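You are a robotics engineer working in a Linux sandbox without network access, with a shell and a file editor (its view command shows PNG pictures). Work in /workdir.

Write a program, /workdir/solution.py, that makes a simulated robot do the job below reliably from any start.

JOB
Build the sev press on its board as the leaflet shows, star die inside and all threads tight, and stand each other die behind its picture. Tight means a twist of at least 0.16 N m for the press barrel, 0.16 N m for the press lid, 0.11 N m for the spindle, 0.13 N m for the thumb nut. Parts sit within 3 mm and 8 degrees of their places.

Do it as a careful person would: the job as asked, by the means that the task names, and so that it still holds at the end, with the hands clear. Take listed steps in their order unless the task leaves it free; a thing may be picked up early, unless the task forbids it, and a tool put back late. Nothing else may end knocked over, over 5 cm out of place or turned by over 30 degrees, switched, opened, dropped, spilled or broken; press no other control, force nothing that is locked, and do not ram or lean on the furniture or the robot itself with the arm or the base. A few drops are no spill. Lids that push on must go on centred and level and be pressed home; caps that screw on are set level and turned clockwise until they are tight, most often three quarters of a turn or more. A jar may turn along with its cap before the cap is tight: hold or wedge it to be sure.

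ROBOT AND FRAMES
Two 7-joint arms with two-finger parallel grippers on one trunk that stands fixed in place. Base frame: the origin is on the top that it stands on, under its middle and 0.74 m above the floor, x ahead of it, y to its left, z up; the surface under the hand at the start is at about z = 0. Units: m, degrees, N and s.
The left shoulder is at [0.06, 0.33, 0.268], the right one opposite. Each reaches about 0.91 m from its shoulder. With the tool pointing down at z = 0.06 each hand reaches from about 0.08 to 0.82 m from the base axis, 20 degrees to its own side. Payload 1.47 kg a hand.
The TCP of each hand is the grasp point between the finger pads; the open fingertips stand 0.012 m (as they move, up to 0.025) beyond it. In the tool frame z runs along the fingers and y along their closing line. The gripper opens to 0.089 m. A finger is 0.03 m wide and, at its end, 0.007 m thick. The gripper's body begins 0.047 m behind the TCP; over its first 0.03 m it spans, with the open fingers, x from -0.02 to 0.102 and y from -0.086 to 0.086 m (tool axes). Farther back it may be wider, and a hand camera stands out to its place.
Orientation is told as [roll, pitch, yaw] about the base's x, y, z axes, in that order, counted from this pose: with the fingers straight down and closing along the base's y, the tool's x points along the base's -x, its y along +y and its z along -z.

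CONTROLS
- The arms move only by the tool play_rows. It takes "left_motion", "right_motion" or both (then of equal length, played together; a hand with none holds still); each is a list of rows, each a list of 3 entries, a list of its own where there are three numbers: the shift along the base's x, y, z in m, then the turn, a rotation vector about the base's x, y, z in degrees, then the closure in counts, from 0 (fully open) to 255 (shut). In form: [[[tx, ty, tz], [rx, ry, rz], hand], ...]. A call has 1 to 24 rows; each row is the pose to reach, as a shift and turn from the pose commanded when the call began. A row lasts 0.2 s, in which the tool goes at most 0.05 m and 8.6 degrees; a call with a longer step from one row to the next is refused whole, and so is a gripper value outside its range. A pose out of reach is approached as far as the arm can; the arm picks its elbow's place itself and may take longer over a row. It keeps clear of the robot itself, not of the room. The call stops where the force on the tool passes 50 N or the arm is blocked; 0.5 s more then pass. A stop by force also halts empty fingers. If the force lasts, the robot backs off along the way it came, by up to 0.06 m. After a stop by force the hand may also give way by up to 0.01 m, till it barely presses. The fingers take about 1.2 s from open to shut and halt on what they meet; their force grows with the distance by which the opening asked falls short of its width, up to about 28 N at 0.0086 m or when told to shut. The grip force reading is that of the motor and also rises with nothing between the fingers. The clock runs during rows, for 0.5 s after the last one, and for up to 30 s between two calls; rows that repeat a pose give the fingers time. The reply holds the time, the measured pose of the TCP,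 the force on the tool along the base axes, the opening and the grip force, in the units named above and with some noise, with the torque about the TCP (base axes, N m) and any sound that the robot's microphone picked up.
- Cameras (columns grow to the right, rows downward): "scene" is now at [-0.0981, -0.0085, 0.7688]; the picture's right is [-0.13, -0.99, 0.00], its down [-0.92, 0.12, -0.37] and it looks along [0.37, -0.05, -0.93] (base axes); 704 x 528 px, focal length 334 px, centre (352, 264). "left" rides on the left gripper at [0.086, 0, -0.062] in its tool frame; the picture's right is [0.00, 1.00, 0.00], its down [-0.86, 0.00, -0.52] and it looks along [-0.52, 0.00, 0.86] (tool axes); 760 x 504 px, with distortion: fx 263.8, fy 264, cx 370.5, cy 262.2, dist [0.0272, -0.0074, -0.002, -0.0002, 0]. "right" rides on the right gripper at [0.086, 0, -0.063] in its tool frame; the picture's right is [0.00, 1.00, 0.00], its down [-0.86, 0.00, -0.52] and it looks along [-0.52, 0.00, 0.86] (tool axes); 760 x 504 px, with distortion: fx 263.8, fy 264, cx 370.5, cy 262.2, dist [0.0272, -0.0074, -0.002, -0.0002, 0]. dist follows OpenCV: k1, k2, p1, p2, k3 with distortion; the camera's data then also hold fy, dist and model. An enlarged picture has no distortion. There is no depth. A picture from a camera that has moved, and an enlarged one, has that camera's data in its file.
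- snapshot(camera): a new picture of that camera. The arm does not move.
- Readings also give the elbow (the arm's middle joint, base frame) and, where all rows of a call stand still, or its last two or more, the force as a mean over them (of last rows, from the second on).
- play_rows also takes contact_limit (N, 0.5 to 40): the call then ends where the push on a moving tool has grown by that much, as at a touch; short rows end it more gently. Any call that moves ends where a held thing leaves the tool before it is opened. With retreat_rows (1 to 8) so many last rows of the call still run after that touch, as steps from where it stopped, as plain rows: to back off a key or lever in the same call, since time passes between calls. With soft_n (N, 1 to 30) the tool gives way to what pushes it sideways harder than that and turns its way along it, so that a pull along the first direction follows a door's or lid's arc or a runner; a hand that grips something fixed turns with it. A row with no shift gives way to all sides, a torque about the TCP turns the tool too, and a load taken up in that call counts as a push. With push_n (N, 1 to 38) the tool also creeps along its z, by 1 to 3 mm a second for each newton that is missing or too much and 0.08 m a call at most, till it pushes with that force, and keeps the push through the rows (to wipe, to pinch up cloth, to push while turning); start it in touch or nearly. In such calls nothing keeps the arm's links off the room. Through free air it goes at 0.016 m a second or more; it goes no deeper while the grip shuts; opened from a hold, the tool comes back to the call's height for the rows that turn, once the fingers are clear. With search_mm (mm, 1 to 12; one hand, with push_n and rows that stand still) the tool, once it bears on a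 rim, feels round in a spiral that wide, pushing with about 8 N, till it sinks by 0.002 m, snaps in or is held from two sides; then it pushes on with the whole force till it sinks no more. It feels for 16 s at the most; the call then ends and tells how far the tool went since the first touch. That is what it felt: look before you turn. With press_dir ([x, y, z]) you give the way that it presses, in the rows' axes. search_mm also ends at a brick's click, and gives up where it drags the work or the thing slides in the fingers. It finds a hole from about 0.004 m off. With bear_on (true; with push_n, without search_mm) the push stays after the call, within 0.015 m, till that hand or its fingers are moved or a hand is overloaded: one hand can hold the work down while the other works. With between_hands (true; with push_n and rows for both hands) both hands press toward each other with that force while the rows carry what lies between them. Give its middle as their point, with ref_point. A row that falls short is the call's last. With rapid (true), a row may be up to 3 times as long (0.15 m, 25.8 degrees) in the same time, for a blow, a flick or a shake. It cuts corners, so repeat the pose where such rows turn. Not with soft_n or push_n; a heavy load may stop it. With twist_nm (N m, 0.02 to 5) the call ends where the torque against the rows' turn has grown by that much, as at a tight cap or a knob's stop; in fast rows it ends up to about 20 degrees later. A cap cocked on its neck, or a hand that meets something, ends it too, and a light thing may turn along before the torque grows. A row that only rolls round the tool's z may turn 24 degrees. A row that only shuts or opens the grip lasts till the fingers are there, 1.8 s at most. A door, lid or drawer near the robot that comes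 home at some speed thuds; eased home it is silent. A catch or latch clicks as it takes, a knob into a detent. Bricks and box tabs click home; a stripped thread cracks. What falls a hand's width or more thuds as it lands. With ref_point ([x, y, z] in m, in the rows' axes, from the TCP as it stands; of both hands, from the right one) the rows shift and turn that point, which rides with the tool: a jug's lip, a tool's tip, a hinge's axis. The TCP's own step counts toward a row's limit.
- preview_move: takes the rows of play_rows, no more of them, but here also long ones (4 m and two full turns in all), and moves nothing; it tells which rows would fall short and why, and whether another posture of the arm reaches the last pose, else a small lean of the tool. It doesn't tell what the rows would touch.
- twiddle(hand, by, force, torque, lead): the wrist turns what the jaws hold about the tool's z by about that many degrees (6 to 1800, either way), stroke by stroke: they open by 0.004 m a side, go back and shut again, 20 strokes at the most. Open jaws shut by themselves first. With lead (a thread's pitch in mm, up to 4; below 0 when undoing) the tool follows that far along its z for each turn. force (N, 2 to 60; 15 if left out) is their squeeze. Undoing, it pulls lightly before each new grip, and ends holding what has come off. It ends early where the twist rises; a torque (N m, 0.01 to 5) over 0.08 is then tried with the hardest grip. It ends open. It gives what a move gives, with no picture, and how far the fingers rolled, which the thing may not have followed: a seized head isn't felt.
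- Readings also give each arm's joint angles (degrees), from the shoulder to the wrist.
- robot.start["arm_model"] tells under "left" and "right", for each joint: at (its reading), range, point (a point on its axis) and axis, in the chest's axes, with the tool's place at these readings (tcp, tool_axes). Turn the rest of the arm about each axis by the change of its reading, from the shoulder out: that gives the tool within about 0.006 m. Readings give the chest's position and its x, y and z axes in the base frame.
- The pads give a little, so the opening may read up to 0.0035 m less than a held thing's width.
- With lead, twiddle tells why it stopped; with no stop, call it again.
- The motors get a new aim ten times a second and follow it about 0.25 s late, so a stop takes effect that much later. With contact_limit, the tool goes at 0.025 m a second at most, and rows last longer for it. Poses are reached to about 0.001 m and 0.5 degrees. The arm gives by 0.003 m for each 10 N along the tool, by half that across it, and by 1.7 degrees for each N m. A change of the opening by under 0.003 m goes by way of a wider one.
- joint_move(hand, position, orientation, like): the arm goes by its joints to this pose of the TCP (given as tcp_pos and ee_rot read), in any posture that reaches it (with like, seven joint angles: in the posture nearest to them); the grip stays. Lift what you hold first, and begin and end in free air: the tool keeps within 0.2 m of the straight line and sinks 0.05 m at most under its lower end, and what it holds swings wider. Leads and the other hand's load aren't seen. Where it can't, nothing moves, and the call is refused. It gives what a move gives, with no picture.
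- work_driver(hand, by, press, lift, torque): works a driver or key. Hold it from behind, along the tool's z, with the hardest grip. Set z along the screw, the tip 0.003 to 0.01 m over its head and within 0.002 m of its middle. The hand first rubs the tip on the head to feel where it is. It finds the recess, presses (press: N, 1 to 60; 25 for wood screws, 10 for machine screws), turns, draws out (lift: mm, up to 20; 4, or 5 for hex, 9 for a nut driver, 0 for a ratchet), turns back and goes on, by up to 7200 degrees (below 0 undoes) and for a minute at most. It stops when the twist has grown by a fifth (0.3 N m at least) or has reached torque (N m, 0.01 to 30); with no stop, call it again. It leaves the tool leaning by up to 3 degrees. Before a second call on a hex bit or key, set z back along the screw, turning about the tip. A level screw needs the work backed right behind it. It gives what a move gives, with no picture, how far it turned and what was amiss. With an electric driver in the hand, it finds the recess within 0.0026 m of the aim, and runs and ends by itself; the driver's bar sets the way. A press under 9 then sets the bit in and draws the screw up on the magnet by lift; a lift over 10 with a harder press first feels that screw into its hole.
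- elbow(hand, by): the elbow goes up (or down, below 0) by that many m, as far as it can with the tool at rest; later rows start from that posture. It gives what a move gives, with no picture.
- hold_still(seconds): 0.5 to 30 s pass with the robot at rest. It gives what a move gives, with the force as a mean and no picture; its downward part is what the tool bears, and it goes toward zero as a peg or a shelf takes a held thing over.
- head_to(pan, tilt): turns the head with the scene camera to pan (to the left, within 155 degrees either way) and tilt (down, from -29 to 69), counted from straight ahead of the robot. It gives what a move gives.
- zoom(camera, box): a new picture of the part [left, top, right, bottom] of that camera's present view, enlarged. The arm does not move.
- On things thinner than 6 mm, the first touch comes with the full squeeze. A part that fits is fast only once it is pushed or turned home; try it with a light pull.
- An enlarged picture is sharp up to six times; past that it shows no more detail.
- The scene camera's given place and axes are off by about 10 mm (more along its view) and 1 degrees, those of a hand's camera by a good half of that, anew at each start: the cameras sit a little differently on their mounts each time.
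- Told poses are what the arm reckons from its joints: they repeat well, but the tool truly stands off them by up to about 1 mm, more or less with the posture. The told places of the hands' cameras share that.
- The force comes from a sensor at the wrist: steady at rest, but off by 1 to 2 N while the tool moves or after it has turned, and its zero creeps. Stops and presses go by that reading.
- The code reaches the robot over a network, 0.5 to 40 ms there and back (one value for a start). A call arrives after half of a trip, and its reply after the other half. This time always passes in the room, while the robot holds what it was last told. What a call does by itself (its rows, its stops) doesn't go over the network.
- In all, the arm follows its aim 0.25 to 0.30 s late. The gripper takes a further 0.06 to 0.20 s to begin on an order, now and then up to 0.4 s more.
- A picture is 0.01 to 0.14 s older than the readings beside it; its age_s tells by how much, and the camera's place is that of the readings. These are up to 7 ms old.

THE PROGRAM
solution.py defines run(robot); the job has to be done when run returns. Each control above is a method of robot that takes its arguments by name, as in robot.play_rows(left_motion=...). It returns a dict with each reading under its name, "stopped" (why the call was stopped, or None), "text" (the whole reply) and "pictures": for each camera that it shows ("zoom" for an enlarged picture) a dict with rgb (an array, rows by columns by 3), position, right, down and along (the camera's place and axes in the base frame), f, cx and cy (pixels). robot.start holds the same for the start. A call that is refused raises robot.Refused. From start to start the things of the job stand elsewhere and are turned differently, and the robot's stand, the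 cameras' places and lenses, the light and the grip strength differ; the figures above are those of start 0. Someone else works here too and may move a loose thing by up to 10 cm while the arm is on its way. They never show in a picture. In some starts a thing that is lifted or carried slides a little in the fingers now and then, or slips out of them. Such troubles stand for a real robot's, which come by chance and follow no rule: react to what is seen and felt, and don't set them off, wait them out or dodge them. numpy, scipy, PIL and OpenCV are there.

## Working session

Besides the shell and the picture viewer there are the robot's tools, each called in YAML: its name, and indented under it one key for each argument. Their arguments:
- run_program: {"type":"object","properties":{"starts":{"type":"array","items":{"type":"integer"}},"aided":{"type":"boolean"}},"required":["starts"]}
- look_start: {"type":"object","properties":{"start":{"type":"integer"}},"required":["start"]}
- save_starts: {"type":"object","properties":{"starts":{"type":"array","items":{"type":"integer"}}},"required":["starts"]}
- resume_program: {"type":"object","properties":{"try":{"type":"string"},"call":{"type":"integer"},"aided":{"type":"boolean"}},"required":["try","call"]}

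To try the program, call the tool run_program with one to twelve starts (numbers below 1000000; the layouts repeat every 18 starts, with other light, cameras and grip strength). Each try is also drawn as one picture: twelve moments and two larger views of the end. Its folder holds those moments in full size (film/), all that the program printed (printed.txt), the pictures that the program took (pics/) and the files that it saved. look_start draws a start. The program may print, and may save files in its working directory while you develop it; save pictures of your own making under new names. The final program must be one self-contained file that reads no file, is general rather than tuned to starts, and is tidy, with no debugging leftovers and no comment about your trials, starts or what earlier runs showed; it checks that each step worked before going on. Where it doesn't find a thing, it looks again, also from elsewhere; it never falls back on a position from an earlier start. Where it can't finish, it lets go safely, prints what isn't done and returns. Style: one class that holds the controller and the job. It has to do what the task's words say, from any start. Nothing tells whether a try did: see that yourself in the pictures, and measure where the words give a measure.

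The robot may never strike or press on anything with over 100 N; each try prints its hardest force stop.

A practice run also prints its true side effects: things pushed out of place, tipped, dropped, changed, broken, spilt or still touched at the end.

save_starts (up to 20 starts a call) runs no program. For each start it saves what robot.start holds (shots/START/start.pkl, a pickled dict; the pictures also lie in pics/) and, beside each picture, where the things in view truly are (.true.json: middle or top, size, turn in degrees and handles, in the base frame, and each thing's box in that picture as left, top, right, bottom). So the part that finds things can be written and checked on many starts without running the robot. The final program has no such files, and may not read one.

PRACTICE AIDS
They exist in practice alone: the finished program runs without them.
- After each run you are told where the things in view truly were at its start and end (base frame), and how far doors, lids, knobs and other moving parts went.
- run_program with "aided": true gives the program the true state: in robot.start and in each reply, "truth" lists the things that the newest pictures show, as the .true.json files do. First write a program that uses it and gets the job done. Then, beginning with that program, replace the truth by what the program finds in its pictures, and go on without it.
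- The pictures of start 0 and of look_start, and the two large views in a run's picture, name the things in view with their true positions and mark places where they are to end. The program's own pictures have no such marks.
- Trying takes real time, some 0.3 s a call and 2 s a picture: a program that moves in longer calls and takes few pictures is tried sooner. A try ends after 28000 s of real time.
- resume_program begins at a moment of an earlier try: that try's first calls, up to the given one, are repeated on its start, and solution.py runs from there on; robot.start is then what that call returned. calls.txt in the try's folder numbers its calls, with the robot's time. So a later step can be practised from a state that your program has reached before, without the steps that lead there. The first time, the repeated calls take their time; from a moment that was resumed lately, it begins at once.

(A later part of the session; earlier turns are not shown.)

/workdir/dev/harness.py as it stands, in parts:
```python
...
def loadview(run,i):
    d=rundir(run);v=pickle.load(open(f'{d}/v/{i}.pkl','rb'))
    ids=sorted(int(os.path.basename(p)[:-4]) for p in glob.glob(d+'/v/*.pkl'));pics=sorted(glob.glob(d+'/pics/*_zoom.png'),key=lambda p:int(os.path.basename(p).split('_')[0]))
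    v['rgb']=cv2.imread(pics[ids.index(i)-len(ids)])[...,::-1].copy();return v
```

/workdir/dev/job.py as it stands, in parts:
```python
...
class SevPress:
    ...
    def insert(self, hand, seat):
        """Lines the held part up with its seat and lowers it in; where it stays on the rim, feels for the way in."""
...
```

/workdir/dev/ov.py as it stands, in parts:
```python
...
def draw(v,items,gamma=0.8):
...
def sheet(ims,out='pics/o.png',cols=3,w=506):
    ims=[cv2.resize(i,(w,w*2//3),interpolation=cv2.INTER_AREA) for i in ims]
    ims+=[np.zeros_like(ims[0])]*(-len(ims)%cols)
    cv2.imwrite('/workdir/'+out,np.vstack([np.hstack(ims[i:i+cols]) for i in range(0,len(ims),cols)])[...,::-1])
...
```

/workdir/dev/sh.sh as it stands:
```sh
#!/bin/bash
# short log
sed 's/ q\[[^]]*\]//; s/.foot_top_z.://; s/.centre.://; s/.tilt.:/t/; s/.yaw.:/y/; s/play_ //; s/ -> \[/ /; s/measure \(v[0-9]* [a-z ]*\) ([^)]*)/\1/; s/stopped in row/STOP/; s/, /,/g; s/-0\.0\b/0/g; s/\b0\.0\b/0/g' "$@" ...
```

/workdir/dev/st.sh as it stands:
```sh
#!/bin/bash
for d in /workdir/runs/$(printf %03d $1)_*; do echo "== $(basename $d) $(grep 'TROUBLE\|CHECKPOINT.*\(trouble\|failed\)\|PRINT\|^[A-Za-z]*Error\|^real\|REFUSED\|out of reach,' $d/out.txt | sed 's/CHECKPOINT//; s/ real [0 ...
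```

run_program:
  starts: [18,21,22,23,24,25,26,28,30,31,34,35]
  aided: true

```text
start 18: the program ran to its end; ended at 1021 s after 518 calls; force stops 0; side effects: none; picture: runs/028_start18/film.png
truly, at the start (base frame, m): press board middle [0.193, -0.095, 0.012], turned -89.0 degrees; die ring middle [0.334, 0.004, 0.01], turned -114.0 degrees; fine die middle [0.301, -0.31, 0.029], turned -90.0 degrees; coarse die middle [0.181, -0.31, 0.029], turned -90.0 degrees; ribbon die middle [0.361, -0.311, 0.029], turned -90.0 degrees; three hole die middle [0.241, -0.31, 0.029], turned -90.0 degrees; star die middle [0.261, -0.462, 0.026], turned -81.0 degrees; piston middle [0.417, 0.103, 0.037], turned 88.0 degrees; cross handle middle [0.134, 0.084, 0.008], turned 19.0 degrees; press barrel middle [0.285, 0.353, 0.048], turned 51.0 degrees; press lid middle [0.037, 0.183, 0.014], turned 149.0 degrees; spindle middle [0.34, -0.449, 0.062], turned -81.0 degrees; thumb nut middle [0.258, 0.127, 0.01], turned -106.0 degrees; sev press leaflet middle [0.524, -0.153, 0.133], turned -93.0 degrees; parts holder middle [0.301, -0.455, 0.02], turned -81.0 degrees; die holder middle [0.271, -0.31, 0.009], turned -90.0 degrees
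truly, at the end (base frame, m): press board middle [0.193, -0.095, 0.012], turned -89.0 degrees; die ring middle [0.191, -0.031, 0.026], turned -151.0 degrees; fine die middle [0.233, -0.12, 0.036], turned -89.0 degrees; coarse die middle [0.235, -0.186, 0.036], turned -89.0 degrees; ribbon die middle [0.176, -0.121, 0.035], turned -89.0 degrees; three hole die middle [0.178, -0.188, 0.036], turned -89.0 degrees; piston middle [0.191, -0.03, 0.059], turned 95.0 degrees; cross handle middle [0.192, -0.03, 0.183], turned 93.0 degrees; press barrel middle [0.191, -0.031, 0.07], turned 37.0 degrees; press lid middle [0.191, -0.031, 0.12], turned -101.0 degrees; spindle middle [0.191, -0.031, 0.147], turned 92.0 degrees; thumb nut middle [0.191, -0.031, 0.196], turned -56.0 degrees; parts holder middle [0.301, -0.455, 0.02], turned -81.0 degrees; die holder middle [0.3, -0.305, 0.009], turned -91.0 degrees; sev press leaflet middle [0.524, -0.153, 0.133], turned -93.0 degrees

start 21: the program ran to its end; ended at 1019 s after 468 calls; force stops 0; side effects: none; picture: runs/028_start21/film.png
truly, at the start (base frame, m): press board middle [0.35, -0.127, 0.012], turned -94.0 degrees; die ring middle [0.484, 0.241, 0.01], turned 98.0 degrees; fine die middle [0.302, -0.323, 0.029], turned -85.0 degrees; coarse die middle [0.183, -0.333, 0.029], turned -85.0 degrees; ribbon die middle [0.362, -0.318, 0.029], turned -85.0 degrees; three hole die middle [0.242, -0.328, 0.029], turned -85.0 degrees; star die middle [0.179, -0.473, 0.026], turned -82.0 degrees; piston middle [0.232, -0.103, 0.037], turned 9.0 degrees; cross handle middle [0.356, 0.159, 0.008], turned -88.0 degrees; press barrel middle [0.133, 0.091, 0.048], turned 77.0 degrees; press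 lid middle [0.225, 0.246, 0.014], turned 118.0 degrees; spindle middle [0.258, -0.463, 0.062], turned -82.0 degrees; thumb nut middle [0.253, 0.107, 0.01], turned -166.0 degrees; sev press leaflet middle [0.551, -0.12, 0.133], turned -94.0 degrees; parts holder middle [0.218, -0.468, 0.02], turned -82.0 degrees; die holder middle [0.272, -0.326, 0.009], turned -85.0 degrees
truly, at the end (base frame, m): press board middle [0.349, -0.127, 0.012], turned -94.0 degrees; die ring middle [0.353, -0.062, 0.026], turned 84.0 degrees; fine die middle [0.388, -0.155, 0.035], turned 87.0 degrees; coarse die middle [0.384, -0.221, 0.036], turned -94.0 degrees; ribbon die middle [0.331, -0.151, 0.036], turned 86.0 degrees; three hole die middle [0.327, -0.218, 0.036], turned 87.0 degrees; piston middle [0.353, -0.062, 0.059], turned 8.0 degrees; cross handle middle [0.354, -0.062, 0.183], turned -90.0 degrees; press barrel middle [0.353, -0.062, 0.07], turned 123.0 degrees; press lid middle [0.353, -0.062, 0.12], turned 175.0 degrees; spindle middle [0.353, -0.062, 0.147], turned 89.0 degrees; thumb nut middle [0.353, -0.062, 0.197], turned -147.0 degrees; parts holder middle [0.218, -0.468, 0.02], turned -82.0 degrees; die holder middle [0.301, -0.327, 0.009], turned -86.0 degrees

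start 22: the program ran to its end; ended at 999 s after 586 calls; force stops 0; side effects: none; picture: runs/028_start22/film.png
truly, at the start (base frame, m): press board middle [0.306, 0.065, 0.012], turned -97.0 degrees; die ring middle [0.448, 0.078, 0.01], turned -179.0 degrees; fine die middle [0.417, -0.139, 0.029], turned -97.0 degrees; coarse die middle [0.298, -0.125, 0.029], turned -97.0 degrees; ribbon die middle [0.477, -0.147, 0.029], turned -97.0 degrees; three hole die middle [0.358, -0.132, 0.029], turned -97.0 degrees; star die middle [0.294, -0.277, 0.026], turned -95.0 degrees; piston middle [0.371, 0.518, 0.037], turned -129.0 degrees; cross handle middle [0.422, 0.245, 0.008], turned 8.0 degrees; press barrel middle [0.268, 0.34, 0.048], turned 169.0 degrees; press lid middle [0.359, 0.343, 0.014], turned 128.0 degrees; spindle middle [0.373, -0.283, 0.062], turned -95.0 degrees; thumb nut middle [0.204, 0.335, 0.01], turned -54.0 degrees; die holder middle [0.388, -0.136, 0.009], turned -97.0 degrees; parts holder middle [0.333, -0.28, 0.02], turned -95.0 degrees; sev press leaflet middle [0.639, 0.177, 0.133], turned -94.0 degrees
truly, at the end (base frame, m): press board middle [0.306, 0.065, 0.012], turned -97.0 degrees; die ring middle [0.313, 0.129, 0.026], turned 141.0 degrees; fine die middle [0.343, 0.036, 0.036], turned -97.0 degrees; coarse die middle [0.335, -0.031, 0.036], turned -97.0 degrees; ribbon die middle [0.286, 0.042, 0.036], turned -97.0 degrees; three hole die middle [0.277, -0.025, 0.035], turned -97.0 degrees; piston middle [0.314, 0.129, 0.059], turned 178.0 degrees; cross handle middle [0.428, 0.213, 0.011], turned 4.0 degrees; press barrel middle [0.313, 0.129, 0.07], turned 146.0 degrees; press lid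 middle [0.313, 0.129, 0.12], turned 155.0 degrees; spindle middle [0.313, 0.129, 0.147], turned -6.0 degrees; thumb nut middle [0.204, 0.335, 0.01], turned -54.0 degrees; parts holder middle [0.333, -0.28, 0.02], turned -95.0 degrees

start 23: the program ran to its end; ended at 764 s after 427 calls; force stops 0; side effects: none; picture: runs/028_start23/film.png
truly, at the start (base frame, m): press board middle [0.365, -0.197, 0.012], turned -96.0 degrees; die ring middle [0.137, 0.146, 0.01], turned -53.0 degrees; fine die middle [0.383, -0.429, 0.029], turned -77.0 degrees; coarse die middle [0.266, -0.456, 0.029], turned -77.0 degrees; ribbon die middle [0.442, -0.416, 0.029], turned -77.0 degrees; three hole die middle [0.325, -0.443, 0.029], turned -77.0 degrees; star die middle [0.436, -0.569, 0.026], turned -91.0 degrees; piston middle [0.233, -0.121, 0.037], turned -57.0 degrees; cross handle middle [0.464, 0.046, 0.008], turned 161.0 degrees; press barrel middle [0.097, 0.016, 0.048], turned -48.0 degrees; press lid middle [0.322, 0.153, 0.014], turned 74.0 degrees; spindle middle [0.516, -0.57, 0.062], turned -91.0 degrees; thumb nut middle [0.22, -0.014, 0.01], turned 161.0 degrees; die holder middle [0.354, -0.436, 0.009], turned -77.0 degrees; sev press leaflet middle [0.647, -0.267, 0.133], turned -96.0 degrees; parts holder middle [0.476, -0.57, 0.02], turned -91.0 degrees
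truly, at the end (base frame, m): press board middle [0.365, -0.196, 0.012], turned -96.0 degrees; die ring middle [0.372, -0.132, 0.026], turned -99.0 degrees; fine die middle [0.402, -0.225, 0.036], turned 84.0 degrees; coarse die middle [0.395, -0.292, 0.036], turned 84.0 degrees; ribbon die middle [0.346, -0.22, 0.035], turned 84.0 degrees; three hole die middle [0.338, -0.286, 0.036], turned 83.0 degrees; cross handle middle [0.372, -0.132, 0.183], turned 89.0 degrees; press barrel middle [0.372, -0.132, 0.07], turned 24.0 degrees; press lid middle [0.372, -0.132, 0.12], turned 115.0 degrees; spindle middle [0.372, -0.132, 0.147], turned -2.0 degrees; thumb nut middle [0.172, -0.079, 0.012], turned -7.0 degrees; die holder middle [0.353, -0.436, 0.009], turned -77.0 degrees; header post middle [0.363, 0.69, 0.099], turned -90.0 degrees; header post middle [0.413, 0.69, 0.099], turned -90.0 degrees; parts holder middle [0.476, -0.57, 0.02], turned -91.0 degrees; organic garam masala box middle [0.218, 0.7, 0.055], turned -92.0 degrees

start 24: the program ran to its end; ended at 1166 s after 628 calls; force stops 0; side effects: none; picture: runs/028_start24/film.png
truly, at the start (base frame, m): press board middle [0.218, -0.03, 0.012], turned -93.0 degrees; die ring middle [0.378, 0.315, 0.01], turned 5.0 degrees; fine die middle [0.318, -0.218, 0.029], turned -88.0 degrees; coarse die middle [0.198, -0.222, 0.029], turned -88.0 degrees; ribbon die middle [0.378, -0.216, 0.029], turned -88.0 degrees; three hole die middle [0.258, -0.22, 0.029], turned -88.0 degrees; star die middle [0.199, -0.329, 0.026], turned -97.0 degrees; piston middle [0.354, -0.042, 0.037], turned 77.0 degrees; cross handle middle [0.366, 0.192, 0.008], turned -134.0 degrees;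 press barrel middle [0.167, 0.222, 0.048], turned 13.0 degrees; press lid middle [0.189, 0.448, 0.014], turned -103.0 degrees; spindle middle [0.278, -0.338, 0.062], turned -97.0 degrees; thumb nut middle [0.189, 0.289, 0.01], turned -9.0 degrees; sev press leaflet middle [0.541, -0.137, 0.133], turned -97.0 degrees; die holder middle [0.288, -0.219, 0.009], turned -88.0 degrees; parts holder middle [0.238, -0.333, 0.02], turned -97.0 degrees
truly, at the end (base frame, m): press board middle [0.218, -0.031, 0.012], turned -93.0 degrees; die ring middle [0.222, 0.034, 0.026], turned -36.0 degrees; fine die middle [0.256, -0.058, 0.036], turned -92.0 degrees; coarse die middle [0.253, -0.125, 0.036], turned 87.0 degrees; ribbon die middle [0.2, -0.055, 0.036], turned -93.0 degrees; three hole die middle [0.196, -0.122, 0.036], turned -93.0 degrees; piston middle [0.222, 0.034, 0.059], turned 105.0 degrees; cross handle middle [0.222, 0.034, 0.182], turned 85.0 degrees; press barrel middle [0.222, 0.034, 0.07], turned 59.0 degrees; press lid middle [0.222, 0.034, 0.12], turned -122.0 degrees; spindle middle [0.222, 0.034, 0.147], turned -4.0 degrees; thumb nut middle [0.222, 0.034, 0.196], turned 1.0 degrees; parts holder middle [0.238, -0.333, 0.02], turned -97.0 degrees; die holder middle [0.288, -0.219, 0.009], turned -88.0 degrees

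start 25: the program ran to its end; ended at 833 s after 451 calls; force stops 0; side effects: none; picture: runs/028_start25/film.png
truly, at the start (base frame, m): press board middle [0.311, -0.025, 0.012], turned -107.0 degrees; die ring middle [0.37, 0.386, 0.01], turned 0.0 degrees; fine die middle [0.335, -0.253, 0.029], turned -89.0 degrees; coarse die middle [0.216, -0.255, 0.029], turned -89.0 degrees; ribbon die middle [0.395, -0.252, 0.029], turned -89.0 degrees; three hole die middle [0.276, -0.254, 0.029], turned -89.0 degrees; star die middle [0.238, -0.38, 0.026], turned -117.0 degrees; piston middle [0.582, 0.169, 0.037], turned 140.0 degrees; cross handle middle [0.459, -0.029, 0.008], turned 96.0 degrees; press barrel middle [0.563, 0.314, 0.048], turned -84.0 degrees; press lid middle [0.325, 0.199, 0.014], turned 113.0 degrees; spindle middle [0.309, -0.417, 0.062], turned -117.0 degrees; thumb nut middle [0.276, 0.269, 0.01], turned 169.0 degrees; die holder middle [0.306, -0.253, 0.009], turned -89.0 degrees; sev press leaflet middle [0.618, -0.095, 0.133], turned -86.0 degrees; parts holder middle [0.273, -0.399, 0.02], turned -117.0 degrees
truly, at the end (base frame, m): press board middle [0.311, -0.025, 0.012], turned -107.0 degrees; die ring middle [0.33, 0.037, 0.026], turned -50.0 degrees; fine die middle [0.342, -0.061, 0.036], turned -107.0 degrees; coarse die middle [0.323, -0.125, 0.036], turned -107.0 degrees; ribbon die middle [0.288, -0.044, 0.036], turned -107.0 degrees; three hole die middle [0.268, -0.108, 0.036], turned -106.0 degrees; piston middle [0.331, 0.037, 0.059], turned -1.0 degrees; cross handle middle [0.331, 0.037, 0.183], turned 77.0 degrees; press barrel middle [0.33, 0.037, 0.07], turned -74.0 degrees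; press lid middle [0.33, 0.037, 0.12], turned 162.0 degrees; spindle middle [0.33, 0.037, 0.147], turned -11.0 degrees; thumb nut middle [0.307, 0.331, 0.01], turned -75.0 degrees; parts holder middle [0.273, -0.399, 0.02], turned -117.0 degrees; die holder middle [0.306, -0.253, 0.009], turned -89.0 degrees

start 26: the program ran to its end; ended at 990 s after 478 calls; force stops 0; side effects: none; picture: runs/028_start26/film.png
truly, at the start (base frame, m): press board middle [0.344, -0.026, 0.012], turned 98.0 degrees; die ring middle [0.12, 0.198, 0.01], turned 42.0 degrees; fine die middle [0.395, -0.236, 0.029], turned -76.0 degrees; coarse die middle [0.279, -0.265, 0.029], turned -76.0 degrees; ribbon die middle [0.453, -0.222, 0.029], turned -76.0 degrees; three hole die middle [0.337, -0.25, 0.029], turned -76.0 degrees; star die middle [0.294, -0.379, 0.026], turned -104.0 degrees; piston middle [0.191, -0.111, 0.037], turned 64.0 degrees; cross handle middle [0.205, 0.117, 0.008], turned 95.0 degrees; press barrel middle [0.481, -0.052, 0.048], turned -67.0 degrees; press lid middle [0.361, 0.187, 0.014], turned -92.0 degrees; spindle middle [0.372, -0.399, 0.062], turned -104.0 degrees; thumb nut middle [0.479, 0.34, 0.01], turned -167.0 degrees; die holder middle [0.366, -0.243, 0.009], turned -76.0 degrees; parts holder middle [0.333, -0.389, 0.02], turned -104.0 degrees; sev press leaflet middle [0.648, 0.042, 0.133], turned -96.0 degrees
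truly, at the end (base frame, m): press board middle [0.344, -0.028, 0.012], turned 98.0 degrees; die ring middle [0.353, -0.092, 0.026], turned 35.0 degrees; fine die middle [0.301, -0.008, 0.035], turned -82.0 degrees; coarse die middle [0.292, 0.058, 0.036], turned -82.0 degrees; ribbon die middle [0.357, -0.001, 0.035], turned -81.0 degrees; three hole die middle [0.348, 0.066, 0.036], turned -83.0 degrees; piston middle [0.352, -0.093, 0.059], turned 73.0 degrees; cross handle middle [0.353, -0.092, 0.183], turned 106.0 degrees; press barrel middle [0.353, -0.092, 0.07], turned -6.0 degrees; press lid middle [0.353, -0.092, 0.12], turned -37.0 degrees; spindle middle [0.353, -0.092, 0.147], turned 17.0 degrees; thumb nut middle [0.353, -0.092, 0.197], turned -162.0 degrees; parts holder middle [0.333, -0.389, 0.02], turned -104.0 degrees; die holder middle [0.366, -0.243, 0.009], turned -76.0 degrees

start 28: the program ran to its end; ended at 1045 s after 496 calls; force stops 0; side effects: none; picture: runs/028_start28/film.png
truly, at the start (base frame, m): press board middle [0.265, -0.089, 0.012], turned -89.0 degrees; die ring middle [0.389, 0.121, 0.01], turned -24.0 degrees; fine die middle [0.3, -0.294, 0.029], turned -93.0 degrees; coarse die middle [0.18, -0.287, 0.029], turned -93.0 degrees; ribbon die middle [0.36, -0.297, 0.029], turned -93.0 degrees; three hole die middle [0.24, -0.29, 0.029], turned -93.0 degrees; star die middle [0.247, -0.428, 0.026], turned -75.0 degrees; piston middle [0.122, -0.079, 0.037], turned 81.0 degrees; cross handle middle [0.397, -0.029, 0.008], turned -112.0 degrees; press barrel middle [0.382, 0.248, 0.048], turned 152.0 degrees; press lid middle [0.228, 0.212, 0.014], turned -158.0 degrees; spindle middle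 [0.324, -0.407, 0.062], turned -75.0 degrees; thumb nut middle [0.425, 0.353, 0.01], turned 55.0 degrees; die holder middle [0.27, -0.292, 0.009], turned -93.0 degrees; sev press leaflet middle [0.602, -0.019, 0.133], turned -94.0 degrees; parts holder middle [0.286, -0.417, 0.02], turned -75.0 degrees
truly, at the end (base frame, m): press board middle [0.265, -0.089, 0.012], turned -89.0 degrees; die ring middle [0.264, -0.024, 0.026], turned -91.0 degrees; fine die middle [0.306, -0.113, 0.036], turned -89.0 degrees; coarse die middle [0.307, -0.181, 0.036], turned 91.0 degrees; ribbon die middle [0.249, -0.114, 0.036], turned -89.0 degrees; three hole die middle [0.25, -0.181, 0.036], turned -89.0 degrees; cross handle middle [0.265, -0.024, 0.182], turned -89.0 degrees; press barrel middle [0.264, -0.024, 0.07], turned 169.0 degrees; press lid middle [0.264, -0.024, 0.12], turned -87.0 degrees; spindle middle [0.264, -0.024, 0.147], turned 91.0 degrees; thumb nut middle [0.264, -0.024, 0.196], turned 42.0 degrees; parts holder middle [0.286, -0.417, 0.02], turned -75.0 degrees; die holder middle [0.294, -0.284, 0.009], turned -93.0 degrees

start 30: the program ran to its end; ended at 284 s after 216 calls; force stops 0; side effects: none; picture: runs/028_start30/film.png
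truly, at the start (base frame, m): press board middle [0.339, -0.027, 0.012], turned -89.0 degrees; die ring middle [0.188, -0.083, 0.01], turned -88.0 degrees; fine die middle [0.432, -0.258, 0.029], turned -89.0 degrees; coarse die middle [0.312, -0.259, 0.029], turned -89.0 degrees; ribbon die middle [0.492, -0.258, 0.029], turned -89.0 degrees; three hole die middle [0.372, -0.259, 0.029], turned -89.0 degrees; star die middle [0.328, -0.359, 0.026], turned -105.0 degrees; piston middle [0.485, -0.097, 0.037], turned -37.0 degrees; cross handle middle [0.391, 0.195, 0.008], turned -112.0 degrees; press barrel middle [0.483, 0.143, 0.048], turned -7.0 degrees; press lid middle [0.159, 0.197, 0.014], turned 123.0 degrees; spindle middle [0.406, -0.38, 0.062], turned -105.0 degrees; thumb nut middle [0.273, 0.392, 0.01], turned -100.0 degrees; die holder middle [0.402, -0.259, 0.009], turned -89.0 degrees; sev press leaflet middle [0.658, -0.026, 0.133], turned -93.0 degrees; parts holder middle [0.367, -0.37, 0.02], turned -105.0 degrees
truly, at the end (base frame, m): press board middle [0.339, -0.027, 0.012], turned -89.0 degrees; die ring middle [0.223, -0.032, 0.01], turned -92.0 degrees; fine die middle [0.38, -0.051, 0.036], turned -89.0 degrees; coarse die middle [0.38, -0.119, 0.035], turned -89.0 degrees; ribbon die middle [0.322, -0.053, 0.035], turned -89.0 degrees; three hole die middle [0.324, -0.12, 0.036], turned -89.0 degrees; star die middle [0.328, -0.359, 0.026], turned -105.0 degrees; piston middle [0.485, -0.097, 0.037], turned -37.0 degrees; cross handle middle [0.391, 0.195, 0.008], turned -112.0 degrees; press barrel middle [0.483, 0.143, 0.048], turned -7.0 degrees; press lid middle [0.159, 0.197, 0.014], turned 123.0 degrees; spindle middle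 [0.406, -0.38, 0.062], turned -105.0 degrees; thumb nut middle [0.273, 0.392, 0.01], turned -100.0 degrees; parts holder middle [0.367, -0.37, 0.02], turned -105.0 degrees; die holder middle [0.401, -0.259, 0.009], turned -90.0 degrees

start 31: the program ran to its end; ended at 967 s after 473 calls; force stops 0; side effects: none; picture: runs/028_start31/film.png
truly, at the start (base frame, m): press board middle [0.299, -0.092, 0.012], turned -95.0 degrees; die ring middle [0.152, 0.213, 0.01], turned -25.0 degrees; fine die middle [0.324, -0.297, 0.029], turned -93.0 degrees; coarse die middle [0.204, -0.29, 0.029], turned -93.0 degrees; ribbon die middle [0.384, -0.301, 0.029], turned -93.0 degrees; three hole die middle [0.264, -0.294, 0.029], turned -93.0 degrees; star die middle [0.308, -0.429, 0.026], turned -82.0 degrees; piston middle [0.307, 0.245, 0.037], turned 142.0 degrees; cross handle middle [0.584, 0.229, 0.008], turned 155.0 degrees; press barrel middle [0.451, -0.093, 0.048], turned 123.0 degrees; press lid middle [0.275, 0.13, 0.014], turned 136.0 degrees; spindle middle [0.387, -0.417, 0.062], turned -82.0 degrees; thumb nut middle [0.466, 0.024, 0.01], turned 22.0 degrees; sev press leaflet middle [0.617, -0.112, 0.133], turned -95.0 degrees; parts holder middle [0.347, -0.423, 0.02], turned -82.0 degrees; die holder middle [0.294, -0.296, 0.009], turned -93.0 degrees
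truly, at the end (base frame, m): press board middle [0.299, -0.092, 0.012], turned -95.0 degrees; die ring middle [0.304, -0.027, 0.026], turned -37.0 degrees; fine die middle [0.337, -0.121, 0.036], turned -95.0 degrees; coarse die middle [0.331, -0.188, 0.036], turned -95.0 degrees; ribbon die middle [0.279, -0.115, 0.036], turned -94.0 degrees; three hole die middle [0.274, -0.182, 0.036], turned 86.0 degrees; star die middle [0.305, -0.028, 0.021], turned 83.0 degrees; piston middle [0.304, -0.028, 0.059], turned 92.0 degrees; cross handle middle [0.305, -0.028, 0.182], turned 83.0 degrees; press barrel middle [0.304, -0.027, 0.07], turned -158.0 degrees; press lid middle [0.304, -0.027, 0.12], turned -179.0 degrees; spindle middle [0.304, -0.027, 0.146], turned 82.0 degrees; thumb nut middle [0.304, -0.027, 0.196], turned 60.0 degrees; parts holder middle [0.347, -0.423, 0.02], turned -82.0 degrees; die holder middle [0.294, -0.296, 0.009], turned -93.0 degrees

start 34: the program ran to its end; ended at 977 s after 485 calls; force stops 0; side effects: none; picture: runs/028_start34/film.png
truly, at the start (base frame, m): press board middle [0.326, -0.118, 0.012], turned -79.0 degrees; die ring middle [0.316, 0.297, 0.01], turned -145.0 degrees; fine die middle [0.393, -0.339, 0.029], turned -81.0 degrees; coarse die middle [0.275, -0.359, 0.029], turned -81.0 degrees; ribbon die middle [0.453, -0.329, 0.029], turned -81.0 degrees; three hole die middle [0.334, -0.349, 0.029], turned -81.0 degrees; star die middle [0.232, -0.48, 0.026], turned -100.0 degrees; piston middle [0.307, 0.171, 0.037], turned -3.0 degrees; cross handle middle [0.472, 0.075, 0.008], turned -74.0 degrees; press barrel middle [0.155, 0.192, 0.048], turned -82.0 degrees; press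 lid middle [0.158, 0.073, 0.014], turned 159.0 degrees; spindle middle [0.311, -0.494, 0.062], turned -100.0 degrees; thumb nut middle [0.326, 0.083, 0.01], turned -68.0 degrees; sev press leaflet middle [0.617, -0.226, 0.133], turned -83.0 degrees; parts holder middle [0.271, -0.487, 0.02], turned -100.0 degrees; die holder middle [0.364, -0.344, 0.009], turned -81.0 degrees
truly, at the end (base frame, m): press board middle [0.326, -0.118, 0.012], turned -79.0 degrees; die ring middle [0.314, -0.054, 0.026], turned 158.0 degrees; fine die middle [0.371, -0.136, 0.036], turned -80.0 degrees; coarse die middle [0.383, -0.202, 0.035], turned -80.0 degrees; ribbon die middle [0.314, -0.146, 0.036], turned -79.0 degrees; three hole die middle [0.327, -0.212, 0.036], turned -79.0 degrees; piston middle [0.314, -0.054, 0.059], turned -21.0 degrees; cross handle middle [0.315, -0.055, 0.183], turned -76.0 degrees; press barrel middle [0.314, -0.054, 0.07], turned -26.0 degrees; press lid middle [0.314, -0.054, 0.12], turned -174.0 degrees; spindle middle [0.314, -0.054, 0.147], turned 14.0 degrees; thumb nut middle [0.314, -0.054, 0.197], turned 10.0 degrees; parts holder middle [0.271, -0.487, 0.02], turned -100.0 degrees; die holder middle [0.364, -0.344, 0.009], turned -81.0 degrees; header post middle [0.363, 0.79, 0.099], turned -90.0 degrees; header post middle [0.413, 0.79, 0.099], turned -90.0 degrees

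start 35: the program ran to its end; ended at 1029 s after 488 calls; force stops 0; side effects: none; picture: runs/028_start35/film.png
truly, at the start (base frame, m): press board middle [0.236, 0.018, 0.012], turned -92.0 degrees; die ring middle [0.002, 0.126, 0.01], turned -170.0 degrees; fine die middle [0.306, -0.185, 0.029], turned -84.0 degrees; coarse die middle [0.186, -0.197, 0.029], turned -84.0 degrees; ribbon die middle [0.366, -0.18, 0.029], turned -84.0 degrees; three hole die middle [0.246, -0.191, 0.029], turned -84.0 degrees; star die middle [0.322, -0.34, 0.026], turned -77.0 degrees; piston middle [0.354, -0.019, 0.037], turned -68.0 degrees; cross handle middle [0.376, 0.156, 0.008], turned -45.0 degrees; press barrel middle [0.365, 0.361, 0.048], turned 110.0 degrees; press lid middle [0.174, 0.251, 0.014], turned 12.0 degrees; spindle middle [0.4, -0.322, 0.062], turned -77.0 degrees; thumb nut middle [0.234, 0.347, 0.01], turned 113.0 degrees; sev press leaflet middle [0.571, -0.01, 0.133], turned -90.0 degrees; die holder middle [0.276, -0.188, 0.009], turned -84.0 degrees; parts holder middle [0.361, -0.331, 0.02], turned -77.0 degrees
truly, at the end (base frame, m): press board middle [0.236, 0.018, 0.012], turned -92.0 degrees; die ring middle [0.239, 0.083, 0.026], turned 145.0 degrees; fine die middle [0.276, -0.008, 0.036], turned -93.0 degrees; coarse die middle [0.272, -0.076, 0.036], turned -92.0 degrees; ribbon die middle [0.219, -0.006, 0.036], turned -92.0 degrees; three hole die middle [0.216, -0.073, 0.036], turned -93.0 degrees; piston middle [0.239, 0.083, 0.059], turned -56.0 degrees; cross handle middle [0.238, 0.083, 0.182], turned -92.0 degrees; press barrel middle [0.239, 0.083, 0.07], turned 96.0 degrees; press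 lid middle [0.239, 0.083, 0.12], turned 11.0 degrees; spindle middle [0.239, 0.083, 0.147], turned -1.0 degrees; thumb nut middle [0.239, 0.083, 0.196], turned 100.0 degrees; parts holder middle [0.361, -0.331, 0.02], turned -77.0 degrees; die holder middle [0.276, -0.188, 0.009], turned -84.0 degrees
```

```bash
cd /workdir; dev/st.sh 28
```

```text
== 028_start18 PRINT The cross handle doesn't show in its place any more.;DONE;real 1250;
== 028_start21 DONE;real 1225;
== 028_start22 cross handle ('the cross handle slipped');367 trouble;cross handle RuntimeError("can't measure the cross handle");575 trouble;RuntimeError: can't measure the cross handle;577 failed;PRINT Stopped: can't measure the cross handle.;PRINT Not fitted: cross handle, thumb nut.;real 1139;
== 028_start23 thumb nut ('the thumb nut slipped');390 trouble;thumb nut RuntimeError("can't measure the thumb nut");418 trouble;RuntimeError: can't measure the thumb nut;420 failed;PRINT Stopped: can't measure the thumb nut.;PRINT Not fitted: thumb nut.;real 959;
== 028_start24 PRINT The cross handle doesn't show in its place any more.;DONE;real 1392;
== 028_start25 thumb nut ('the thumb nut slipped');409 trouble;thumb nut RuntimeError("can't measure the thumb nut");437 trouble;RuntimeError: can't measure the thumb nut;439 failed;PRINT Stopped: can't measure the thumb nut.;PRINT Not fitted: thumb nut.;real 1006;
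== 028_start26 DONE;real 1188;
== 028_start28 4 refused;PRINT The cross handle doesn't show in its place any more.;DONE;real 1296;
== 028_start30 ring ('the fingers met something at the die ring');153 trouble;ring ('the fingers met something at the die ring');165 trouble;ring ('the fingers met something at the die ring');177 trouble;ring ('the fingers met something at the die ring');189 trouble;ring ('the fingers met something at the die ring');201 trouble;RuntimeError: the fingers met something at the ring;205 failed;PRINT Stopped: the fingers met something at the ring.;PRINT Not fitted: ring, star die, barrel, piston, press lid, spindle, cross handle, thumb nut.;real 400;
== 028_start31 PRINT The cross handle doesn't show in its place any more.;DONE;real 1204;
== 028_start34 DONE;real 1203;
== 028_start35 PRINT The cross handle doesn't show in its place any more.;PRINT The thumb nut doesn't show in its place any more.;DONE;real 1264;
```

```bash
cd /workdir; sed -n '/> fit cross handle/,$p' runs/028_start22/out.txt | W=200 dev/sh.sh | head -42
```

```text
> fit cross handle
 > take cross handle
  > seize cross handle
   > hover cross handle
  #355 t717.4 r3  p[314.4,128.3,349.3] r[-0.1,0,148.3] F[0.2,0.1,-0.6] Tz0.01 w33.4/0.1
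  #356 t720.2 joint r  p[339.1,-460.3,350.0] r[-0.1,0,155.1] F[0.2,-0.2,0] Tz0.0 w33.4/0.1
  #357 t721.8 l2  p[340.3,459.5,350.0] r[0,-0.1,-155.0] F[-0.19,0.31,0.15] Tz0.0 w44.1/0
  #359 t725.7 l17  p[423.7,242.7,140.7] r[-0.3,0,-172.3] F[0.23,-0.02,-0.06] Tz0.0 w44.1/0.1
   < hover [left (0 0 29.5 y0 t0.1,0)]
   = v360 cross handle (422.7 244.4 0.3 y7.8 t0.1,0) 0.8739]
  #361 t728.0 l8  p[422.2,243.5,47.7] r[0.2,-0.1,-172.8] F[0.17,0.17,0.06] Tz0.01 w44.1/0.1
   = v362 cross handle (422.7 244.3 -0.1 y7.9 t0.1,0) 0.8899]
  #363 t729.7 l5  p[421.7,244.5,41.7] r[-0.3,-0.1,-172.3] F[-0.06,0.06,0.22] Tz0.0 w44.1/0.1
  #364 t731.5 l6 {'contact_limit': 6} p[422.3,245.2,30.2] r[0.1,0.4,-171.8] F[0.28,0.09,0.1] Tz0.01 w44.1/0.1
  #365 t733.0 l2  p[422.4,245.1,30.2] r[0.2,0.4,-171.8] F[0.33,0.02,0.09] Tz0.01 w22.0/27.3
  < seize [left (0 0 29.5 y0 t0.1,0)]
  = v366 cross handle (422.3 244.4 -0.1 y7.6 t0.1,0) 0.8807]
  #367 t735.3 l8  p[422.2,244.9,59.9] r[0.1,0.4,-171.8] F[-0.03,0.07,0.23] Tz0.0 w0.0/22.8
TROUBLE cross handle LookupError('the cross handle slipped out of the fingers')

CHECKPOINT 367 trouble real 916
    TRUTH cross handle (422.1 244.4 29.5 y7.7 t0.1,-0.1) { [0.428,0.213,0.011],y 4.0,t 90, [0,0.022]}
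> let_go
  #370 t736.8 l2  p[422.1,244.9,59.8] r[0.1,0.4,-171.8] F[-0.01,0,0.13] Tz0.0 w12.2/0
  #371 t738.3 l5  p[422.5,244.3,120.4] r[0.1,0.4,-171.8] F[-0.33,0.01,0.47] Tz0.0 w12.2/0.1
> fit cross handle
 > take cross handle
  > seize cross handle
   > hover cross handle
  #372 t739.9 l2  p[422.4,244.4,120.3] r[0.1,0.4,-171.8] F[0.05,0.05,0.25] Tz0.0 w44.1/0
  #374 t741.3 l4  p[421.9,243.6,139.7] r[0.1,0.2,-172.5] F[0.03,0.1,0.27] Tz0.0 w44.1/0
   < hover [left (0 0 29.5 y0 t0.1,0)]
   = v375 cross handle (430.3 233.6 -0.1 y3.9 t0.1,0) 0.1679]
   > find_again left cross handle
    = search [v376] [cross handle] [[ 0.4227  0.2443 -0.0001] 0.13] -> None
    > survey [cross handle]
  #378 t743.5 l6  p[421.7,243.8,350.0] r[0.2,0.4,-172.6] F[0.2,0.1,-0.2] Tz0.01 w44.1/0
  #379 t745.5 joint l  p[341.0,459.3,350.3] r[-0.1,0.1,-155.3] F[0.3,0.1,0.1] Tz0.0 w44.1/0
      detect v380 cross handle [0.4332 (433.9 216.0 0 y3.1 t0.0,0)]
     = search [v380 v381 v382 v383] [cross handle] -> None
      detect v380 cross handle [0.4332 (433.9 216.0 0 y3.1 t0.0,0)]
     = search [v380 v381 v382 v383] [cross handle] -> None
```

```bash
cd /workdir; for s in 23 25; do sed -n '/> fit thumb nut/,$p' runs/028_start$s/out.txt | W=170 dev/sh.sh | sed -n '/< seize/,$p' | head -34; echo; done
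```

```text
  < seize [left (0 0 32.4 y-60.0 t-0.1,0)]
  = v386 thumb nut (221.0 -14.4 0.4 y0.1 t-0.2,0.2) 0.9158]
  #387 t742.2 l8  p[220.6,-15.2,62.4] r[-0.2,-0.1,120.2] F[-0.07,-0.3,-0.96] Tz-0.01 w24.8/28.1
  = v388 thumb nut (221.1 -15.1 31.4 y0.1 t-0.3,0.5) 0.9158]
 < take left
    TRUTH thumb nut (221.1 -14.7 31.1 y0.1 t-0.2,0.3) { [0.22,-0.015,0.041],y 161.0,t 0, [0.031,0.051]}
 > bring left
  #390 t744.5 l20  p[220.5,-17.0,235.4] r[-0.2,0.7,119.9] F[-0.3,-1.3,2.5] Tz0.0 w0.0/22.9 heard: thud STOP 8 (left hand): the held thing left the tool; the commanded pos
TROUBLE thumb nut LookupError('the thumb nut slipped out of the fingers')

CHECKPOINT 390 trouble real 929
    TRUTH thumb nut (221.2 -17.0 204.1 y-0.2 t-0.6,0.9) { [0.172,-0.079,0.012],y -7.0,t 88, [-0.005,0.029]}
> let_go
  #393 t745.9 l2  p[219.7,-15.1,232.5] r[-0.1,0.3,120.0] F[0.15,0.14,-0.32] Tz0.0 w11.9/0
  #394 t747.4 l5  p[219.5,-15.1,292.0] r[-0.1,0.3,120.0] F[-0.3,0.02,-0.28] Tz0.0 w11.9/0
> fit thumb nut
 > take thumb nut
  > seize thumb nut
   > hover thumb nut
  #395 t749.0 l2  p[219.5,-15.1,292.0] r[-0.1,0.3,120.0] F[-0.23,-0.24,-0.44] Tz-0.01 w39.9/0.2
  #397 t751.0 l7  p[219.7,-13.0,136.8] r[0.1,-0.4,120.1] F[0.1,-0.47,-0.52] Tz0.0 w39.9/0.1
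   < hover [left (0 0 32.4 y-60.0 t-0.1,0.1)]
   = v398 thumb nut (207.8 -11.4 0.4 y0.1 t-0.1,0) 0]
   > find_again left thumb nut
      detect v399 thumb nut [0.5263 (178.9 -77.5 0 y14.9 t0,0)]
    = search [v399] [thumb nut] [[ 0.221  -0.0142  0.0004] 0.13] -> None
   > hover thumb nut
  #401 t753.4 l7  p[177.8,-76.5,137.1] r[0.1,-0.6,105.2] F[0.39,-0.61,-0.27] Tz0.0 w39.9/0.1
   < hover [left (0 0 32.4 y-90.0 t-0.1,0)]
   = v402 thumb nut (173.5 -74.6 0 y14.9 t0,0) 0.3684]
   > find_again left thumb nut
      detect v403 thumb nut [0.5308 (173.1 -74.8 0 y8.5 t0.0,0)]
    = search [v403] [thumb nut] [[ 0.1789 -0.0775 -0.    ] 0.13] -> None
   > hover thumb nut

  < seize [left (0 0 32.4 y0 t0,0)]
  = v405 thumb nut (276.1 271.1 0.6 y-0.1 t-0.1,0) 0.8421]
  #406 t800.0 l8  p[275.4,270.3,63.1] r[0,-0.1,179.8] F[-0.13,0.06,-0.4] Tz-0.01 w24.8/27.6
  = v407 thumb nut (276.8 271.2 30.8 y-0.1 t-0.3,0.3) 0.8211]
 < take left
    TRUTH thumb nut (276.6 271.2 30.7 y-0.1 t-0.1,-0.1) { [0.276,0.271,0.04],y 169.0,t 0, [0.03,0.05]}
 > bring left
  #409 t802.2 l24  p[276.9,268.9,206.6] r[0.2,0.8,179.7] F[-0.1,-1.2,2.8] Tz0.0 w0.0/21.7 STOP 7 (left hand): the held thing left the tool; the commanded pose is now the 
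TROUBLE thumb nut LookupError('the thumb nut slipped out of the fingers')

CHECKPOINT 409 trouble real 969
    TRUTH thumb nut (278.5 269.8 174.2 y-0.2 t-1.0,0.1) { [0.307,0.331,0.01],y -75.0,t 180, [0,0.02]}
> let_go
  #412 t803.7 l2  p[275.4,269.9,203.4] r[0.2,0.4,179.8] F[0.12,-0.01,-0.01] Tz0.0 w11.9/0.1
  #413 t805.3 l5  p[275.2,269.7,263.5] r[0.2,0.4,179.8] F[-0.02,-0.14,0.03] Tz0.01 w11.9/0
> fit thumb nut
 > take thumb nut
  > seize thumb nut
   > hover thumb nut
  #414 t807.0 l2  p[275.2,269.7,263.4] r[0.2,0.4,179.7] F[0.02,-0.09,0.05] Tz0.01 w40.0/0.1
  #416 t809.8 l11  p[274.0,270.6,136.9] r[0,-0.5,150.0] F[0.22,-0.14,-0.12] Tz0.01 w40.0/0
   < hover [left (0 0 32.4 y-30.0 t0,0)]
   = v417 thumb nut (280.2 260.8 0.5 y-0.1 t0,0) 0]
   > find_again left thumb nut
      detect v418 thumb nut [0.7158 (305.8 334.6 0 y-7.5 t0.0,-0.2)]
    = search [v418] [thumb nut] [[0.2762 0.27   0.0005] 0.13] -> None
   > hover thumb nut
  #420 t812.4 l7  p[303.8,335.0,136.8] r[-0.3,-0.7,172.4] F[0.22,0.2,-0.17] Tz0.0 w40.0/0.1
   < hover [left (0 0 32.4 y0 t0.0,0.2)]
   = v421 thumb nut (306.8 331.9 0.6 y-7.7 t0.0,-0.2) 0.5]
   > find_again left thumb nut
      detect v422 thumb nut [0.4568 (306.4 331.8 0 y-7.4 t0.1,0)]
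    = search [v422] [thumb nut] [[ 0.3058  0.3346 -0.    ] 0.13] -> None
    > survey [thumb nut]
```

```bash
cd /workdir; sed -n '/> fit die ring/,$p' runs/028_start30/out.txt | W=200 dev/sh.sh | head -36; cat dev/ov.py dev/mont.py
```

```text
> fit die ring
 > take die ring
  > seize die ring
   > hover die ring
  #136 t205.3 r7  p[323.6,-120.0,349.6] r[0,0.1,-88.8] F[-0.2,-0.3,0.1] Tz0.0 w14.0/0.1
  #137 t207.2 joint r  p[340.0,-460.8,350.2] r[-0.1,0.3,154.8] F[-0.1,0,0.1] Tz0.01 w14.0/0
  #138 t208.6 l2  p[340.2,460.2,350.0] r[0,0,-154.8] F[0.99,0.93,0.48] Tz0.04 w73.8/0.1
  #140 t214.1 l24  p[187.8,-82.6,139.5] r[0.1,-0.1,91.3] F[0.85,0.33,0] Tz0.03 w73.8/0.2
  #141 t214.8 l1  p[188.0,-82.4,139.5] r[0.1,-0.1,91.3] F[0.51,0.47,0.57] Tz0.04 w73.8/0
   < hover [left (0 0 29.8 y-60.0 t0.0,0)]
   = v142 die ring (188.7 -83.5 0 y-28.0 t0.0,0) 0.9291]
  #143 t217.2 l8  p[188.6,-83.4,44.8] r[-0.2,0,91.9] F[0.85,0.39,0.2] Tz0.04 w73.8/0.2
   = v144 die ring (190.8 -82.4 0.3 y-31.3 t0.0,0) 0.1016]
  #145 t219.0 l5  p[188.9,-83.2,105.2] r[-0.1,0,91.9] F[0.42,0.89,0.67] Tz0.03 w73.8/0.1
   > find_again left die ring
      detect v146 die ring [0.7385 (222.7 -32.2 0 y28.2 t0.2,0)]
    = search [v146] [die ring] [[ 0.1887 -0.0835 -0.    ] 0.13] -> None
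   > hover die ring
  #148 t221.8 l8  p[222.6,-32.1,140.2] r[-0.1,0.1,88.2] F[0.59,0.65,0.51] Tz0.02 w73.8/0
   < hover [left (0 0 29.8 y-120.0 t0,-0.2)]
   = v149 die ring (223.0 -32.1 0.2 y28.8 t0.2,0) 0.9291]
  #150 t224.2 l8  p[223.3,-31.7,45.4] r[0,0,88.6] F[0.73,0.29,0.34] Tz0.02 w73.8/0.1
   = v151 die ring (222.9 -32.2 -0.3 y28.8 t0.1,0) 0.9612]
  #152 t225.9 l5  p[222.7,-31.5,39.7] r[0,0,89.1] F[0.66,0.51,0.43] Tz0.04 w73.8/0.1
  #153 t227.3 l6 {'contact_limit': 6} p[224.0,-32.4,33.8] r[-0.1,0,88.7] F[-0.1,0.2,0.8] Tz0.0 w73.8/0.1 STOP 4 (left hand): the force on the tool changed by as much as was asked; the commanded pose n
TROUBLE die ring LookupError('the fingers met something at the die ring')

CHECKPOINT 153 trouble real 342
    TRUTH die ring (222.9 -32.2 -0.3 y28.8 t0.1,0) { [0.223,-0.032,0.01],y -92.0,t 0, [0,0.02]}
> let_go
  #156 t228.6 l2  p[223.6,-32.5,33.7] r[0,0,88.7] F[-0.84,-0.11,0.18] Tz0.01 w84.7/0.3
  #157 t230.2 l5  p[223.5,-33.0,93.7] r[-0.1,0,88.7] F[-0.21,0.14,0.32] Tz0.0 w84.7/0.1
> fit die ring
 > take die ring
  > seize die ring
   > hover die ring
import sys,re;sys.path.insert(0,'/workdir/dev')
from harness import *
def occ(v,name):
    sol=COLUMNS+MAST+v['hands']
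    for n,at in v['things'].items():
        if n!=name: sol+=placed(at,MODELS[n]['solids'])
    for h,(n,w) in v['held'].items():
        if n!=name and 'tool' in v: sol+=placed(v['tool']@w,MODELS[n]['solids'])
    return sol
def draw(v,items,gamma=0.8):
    im=(255*(v['rgb']/255.)**gamma).astype(np.uint8).copy()
    for name,at in items:
        e=moved(at,visible_edges(v,MODELS[name],at,occ(v,name)))
        if not len(e): continue
        gap,_=match_edges(v,e,1.6*tolerance(v,at[:3,3]));ok=np.abs(np.nan_to_num(gap,nan=99))<tolerance(v,at[:3,3])
        for p,o in zip(project(v,e[:,:3]),ok): cv2.circle(im,(int(p[0]*16),int(p[1]*16)),28,(0,255,0) if o else (255,0,255),-1,cv2.LINE_AA,4)
    cv2.putText(im,str(v['id']),(5,25),0,0.9,(255,255,0),2)
    return im
def sheet(ims,out='pics/o.png',cols=3,w=506):
    ims=[cv2.resize(i,(w,w*2//3),interpolation=cv2.INTER_AREA) for i in ims]
    ims+=[np.zeros_like(ims[0])]*(-len(ims)%cols)
    cv2.imwrite('/workdir/'+out,np.vstack([np.hstack(ims[i:i+cols]) for i in range(0,len(ims),cols)])[...,::-1])
def parse(t):
    x,y,z,yaw,tx,ty=map(float,re.findall(r'-?[\d.]+',t))
    return shift(x*MM,y*MM,z*MM)@turn('y',tx)@turn('x',-ty)@turn('z',yaw)
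def results(run):
    R={}
    for l in open(rundir(run)+'/out.txt'):
        m=re.search(r'= measure v(\d+) ([a-z ]+) \(.*-> \[(\(.*?\))',l)
        if m: R.setdefault(int(m[1]),{})[m[2]]=parse(m[3])
    return R
if __name__=='__main__':
    run=eval(sys.argv[1]);R=results(run)
    ids=list(map(int,sys.argv[2:]))
    sheet([draw(loadview(run,i),R.get(i,{}).items()) for i in ids],cols=2 if len(ids)<=4 else 3,w=700 if len(ids)<=4 else 506)
import sys,pickle,cv2,numpy as np,glob
def mont(ims,out,cols=2,scale=1.0):
    ims=[cv2.resize(i,(int(760*scale),int(505*scale)),interpolation=cv2.INTER_AREA) for i in ims]
    while len(ims)%cols: ims.append(ims[0]*0)
    cv2.imwrite(out,np.vstack([np.hstack(ims[i:i+cols]) for i in range(0,len(ims),cols)])[...,::-1])
if __name__=='__main__':
    d=glob.glob('/workdir/runs/%03d_*'%int(sys.argv[1]))[0]
    L=pickle.load(open(d+'/log.pkl','rb'))
    idx=eval(sys.argv[2]);ims=[]
    for i in idx:
        im=L[i]['rgb'].copy();cv2.putText(im,f"{i} {L[i]['tag']}",(5,25),0,0.8,(255,255,0),2);ims.append(im)
    mont(ims,'/workdir/pics/m.png',int(sys.argv[3]) if len(sys.argv)>3 else 2,float(sys.argv[4]) if len(sys.argv)>4 else 1)
```

```bash
cd /workdir; python3 - <<'E'
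import sys;sys.path.insert(0,'dev')
from ov import *
ims=[]
for run,i in (((28,22),368),((28,22),376),((28,23),402),((28,25),421),((28,30),151),((28,30),154)):
    ims.append(draw(loadview(run,i),[]))
sheet(ims)
E
grep -h "stopped in row.*left the tool" runs/02[478]_*/out.txt | cut -c1-120 | head -12
```

```text
  #126 t204.7 play_ r14  p[365.0, -245.4, 125.2] r[-0.3, 0.4, 91.5] F[-0.2, -0.1, -0.4] Tz0.01 w0.0/21.5 q[131, -22, -10
  #168 t259.8 play_ l18  p[340.6, 138.2, 104.0] r[0.2, 0.0, 146.2] F[-0.6, -1.2, 0.4] Tz-0.01 w0.0/12.4 q[-83, 28, 115, 
  #192 t285.7 play_ l22  p[357.7, 204.2, 103.1] r[0.1, 0.0, -151.1] F[-0.7, -0.2, -1.0] Tz0.01 w0.0/13.1 q[-103, 28, 123
  #208 t305.1 play_ l8  p[375.9, 259.1, 59.6] r[-0.1, 0.0, -124.1] F[-0.49, -0.22, -0.13] Tz0.0 w0.0/15.5 q[-106, 17, 11
  #190 t285.3 play_ l8  p[236.4, -319.2, 75.2] r[0.0, 0.0, 56.3] F[0.24, 0.04, -0.12] Tz0.0 w0.0/22.8 q[55, 55, 34, 67, 
  #390 t744.5 play_ l20  p[220.5, -17.0, 235.4] r[-0.2, 0.7, 119.9] F[-0.3, -1.3, 2.5] Tz0.0 w0.0/22.9 q[8, -29, 50, 133
  #409 t802.2 play_ l24  p[276.9, 268.9, 206.6] r[0.2, 0.8, 179.7] F[-0.1, -1.2, 2.8] Tz0.0 w0.0/21.7 q[-7, -56, 19, 161
```

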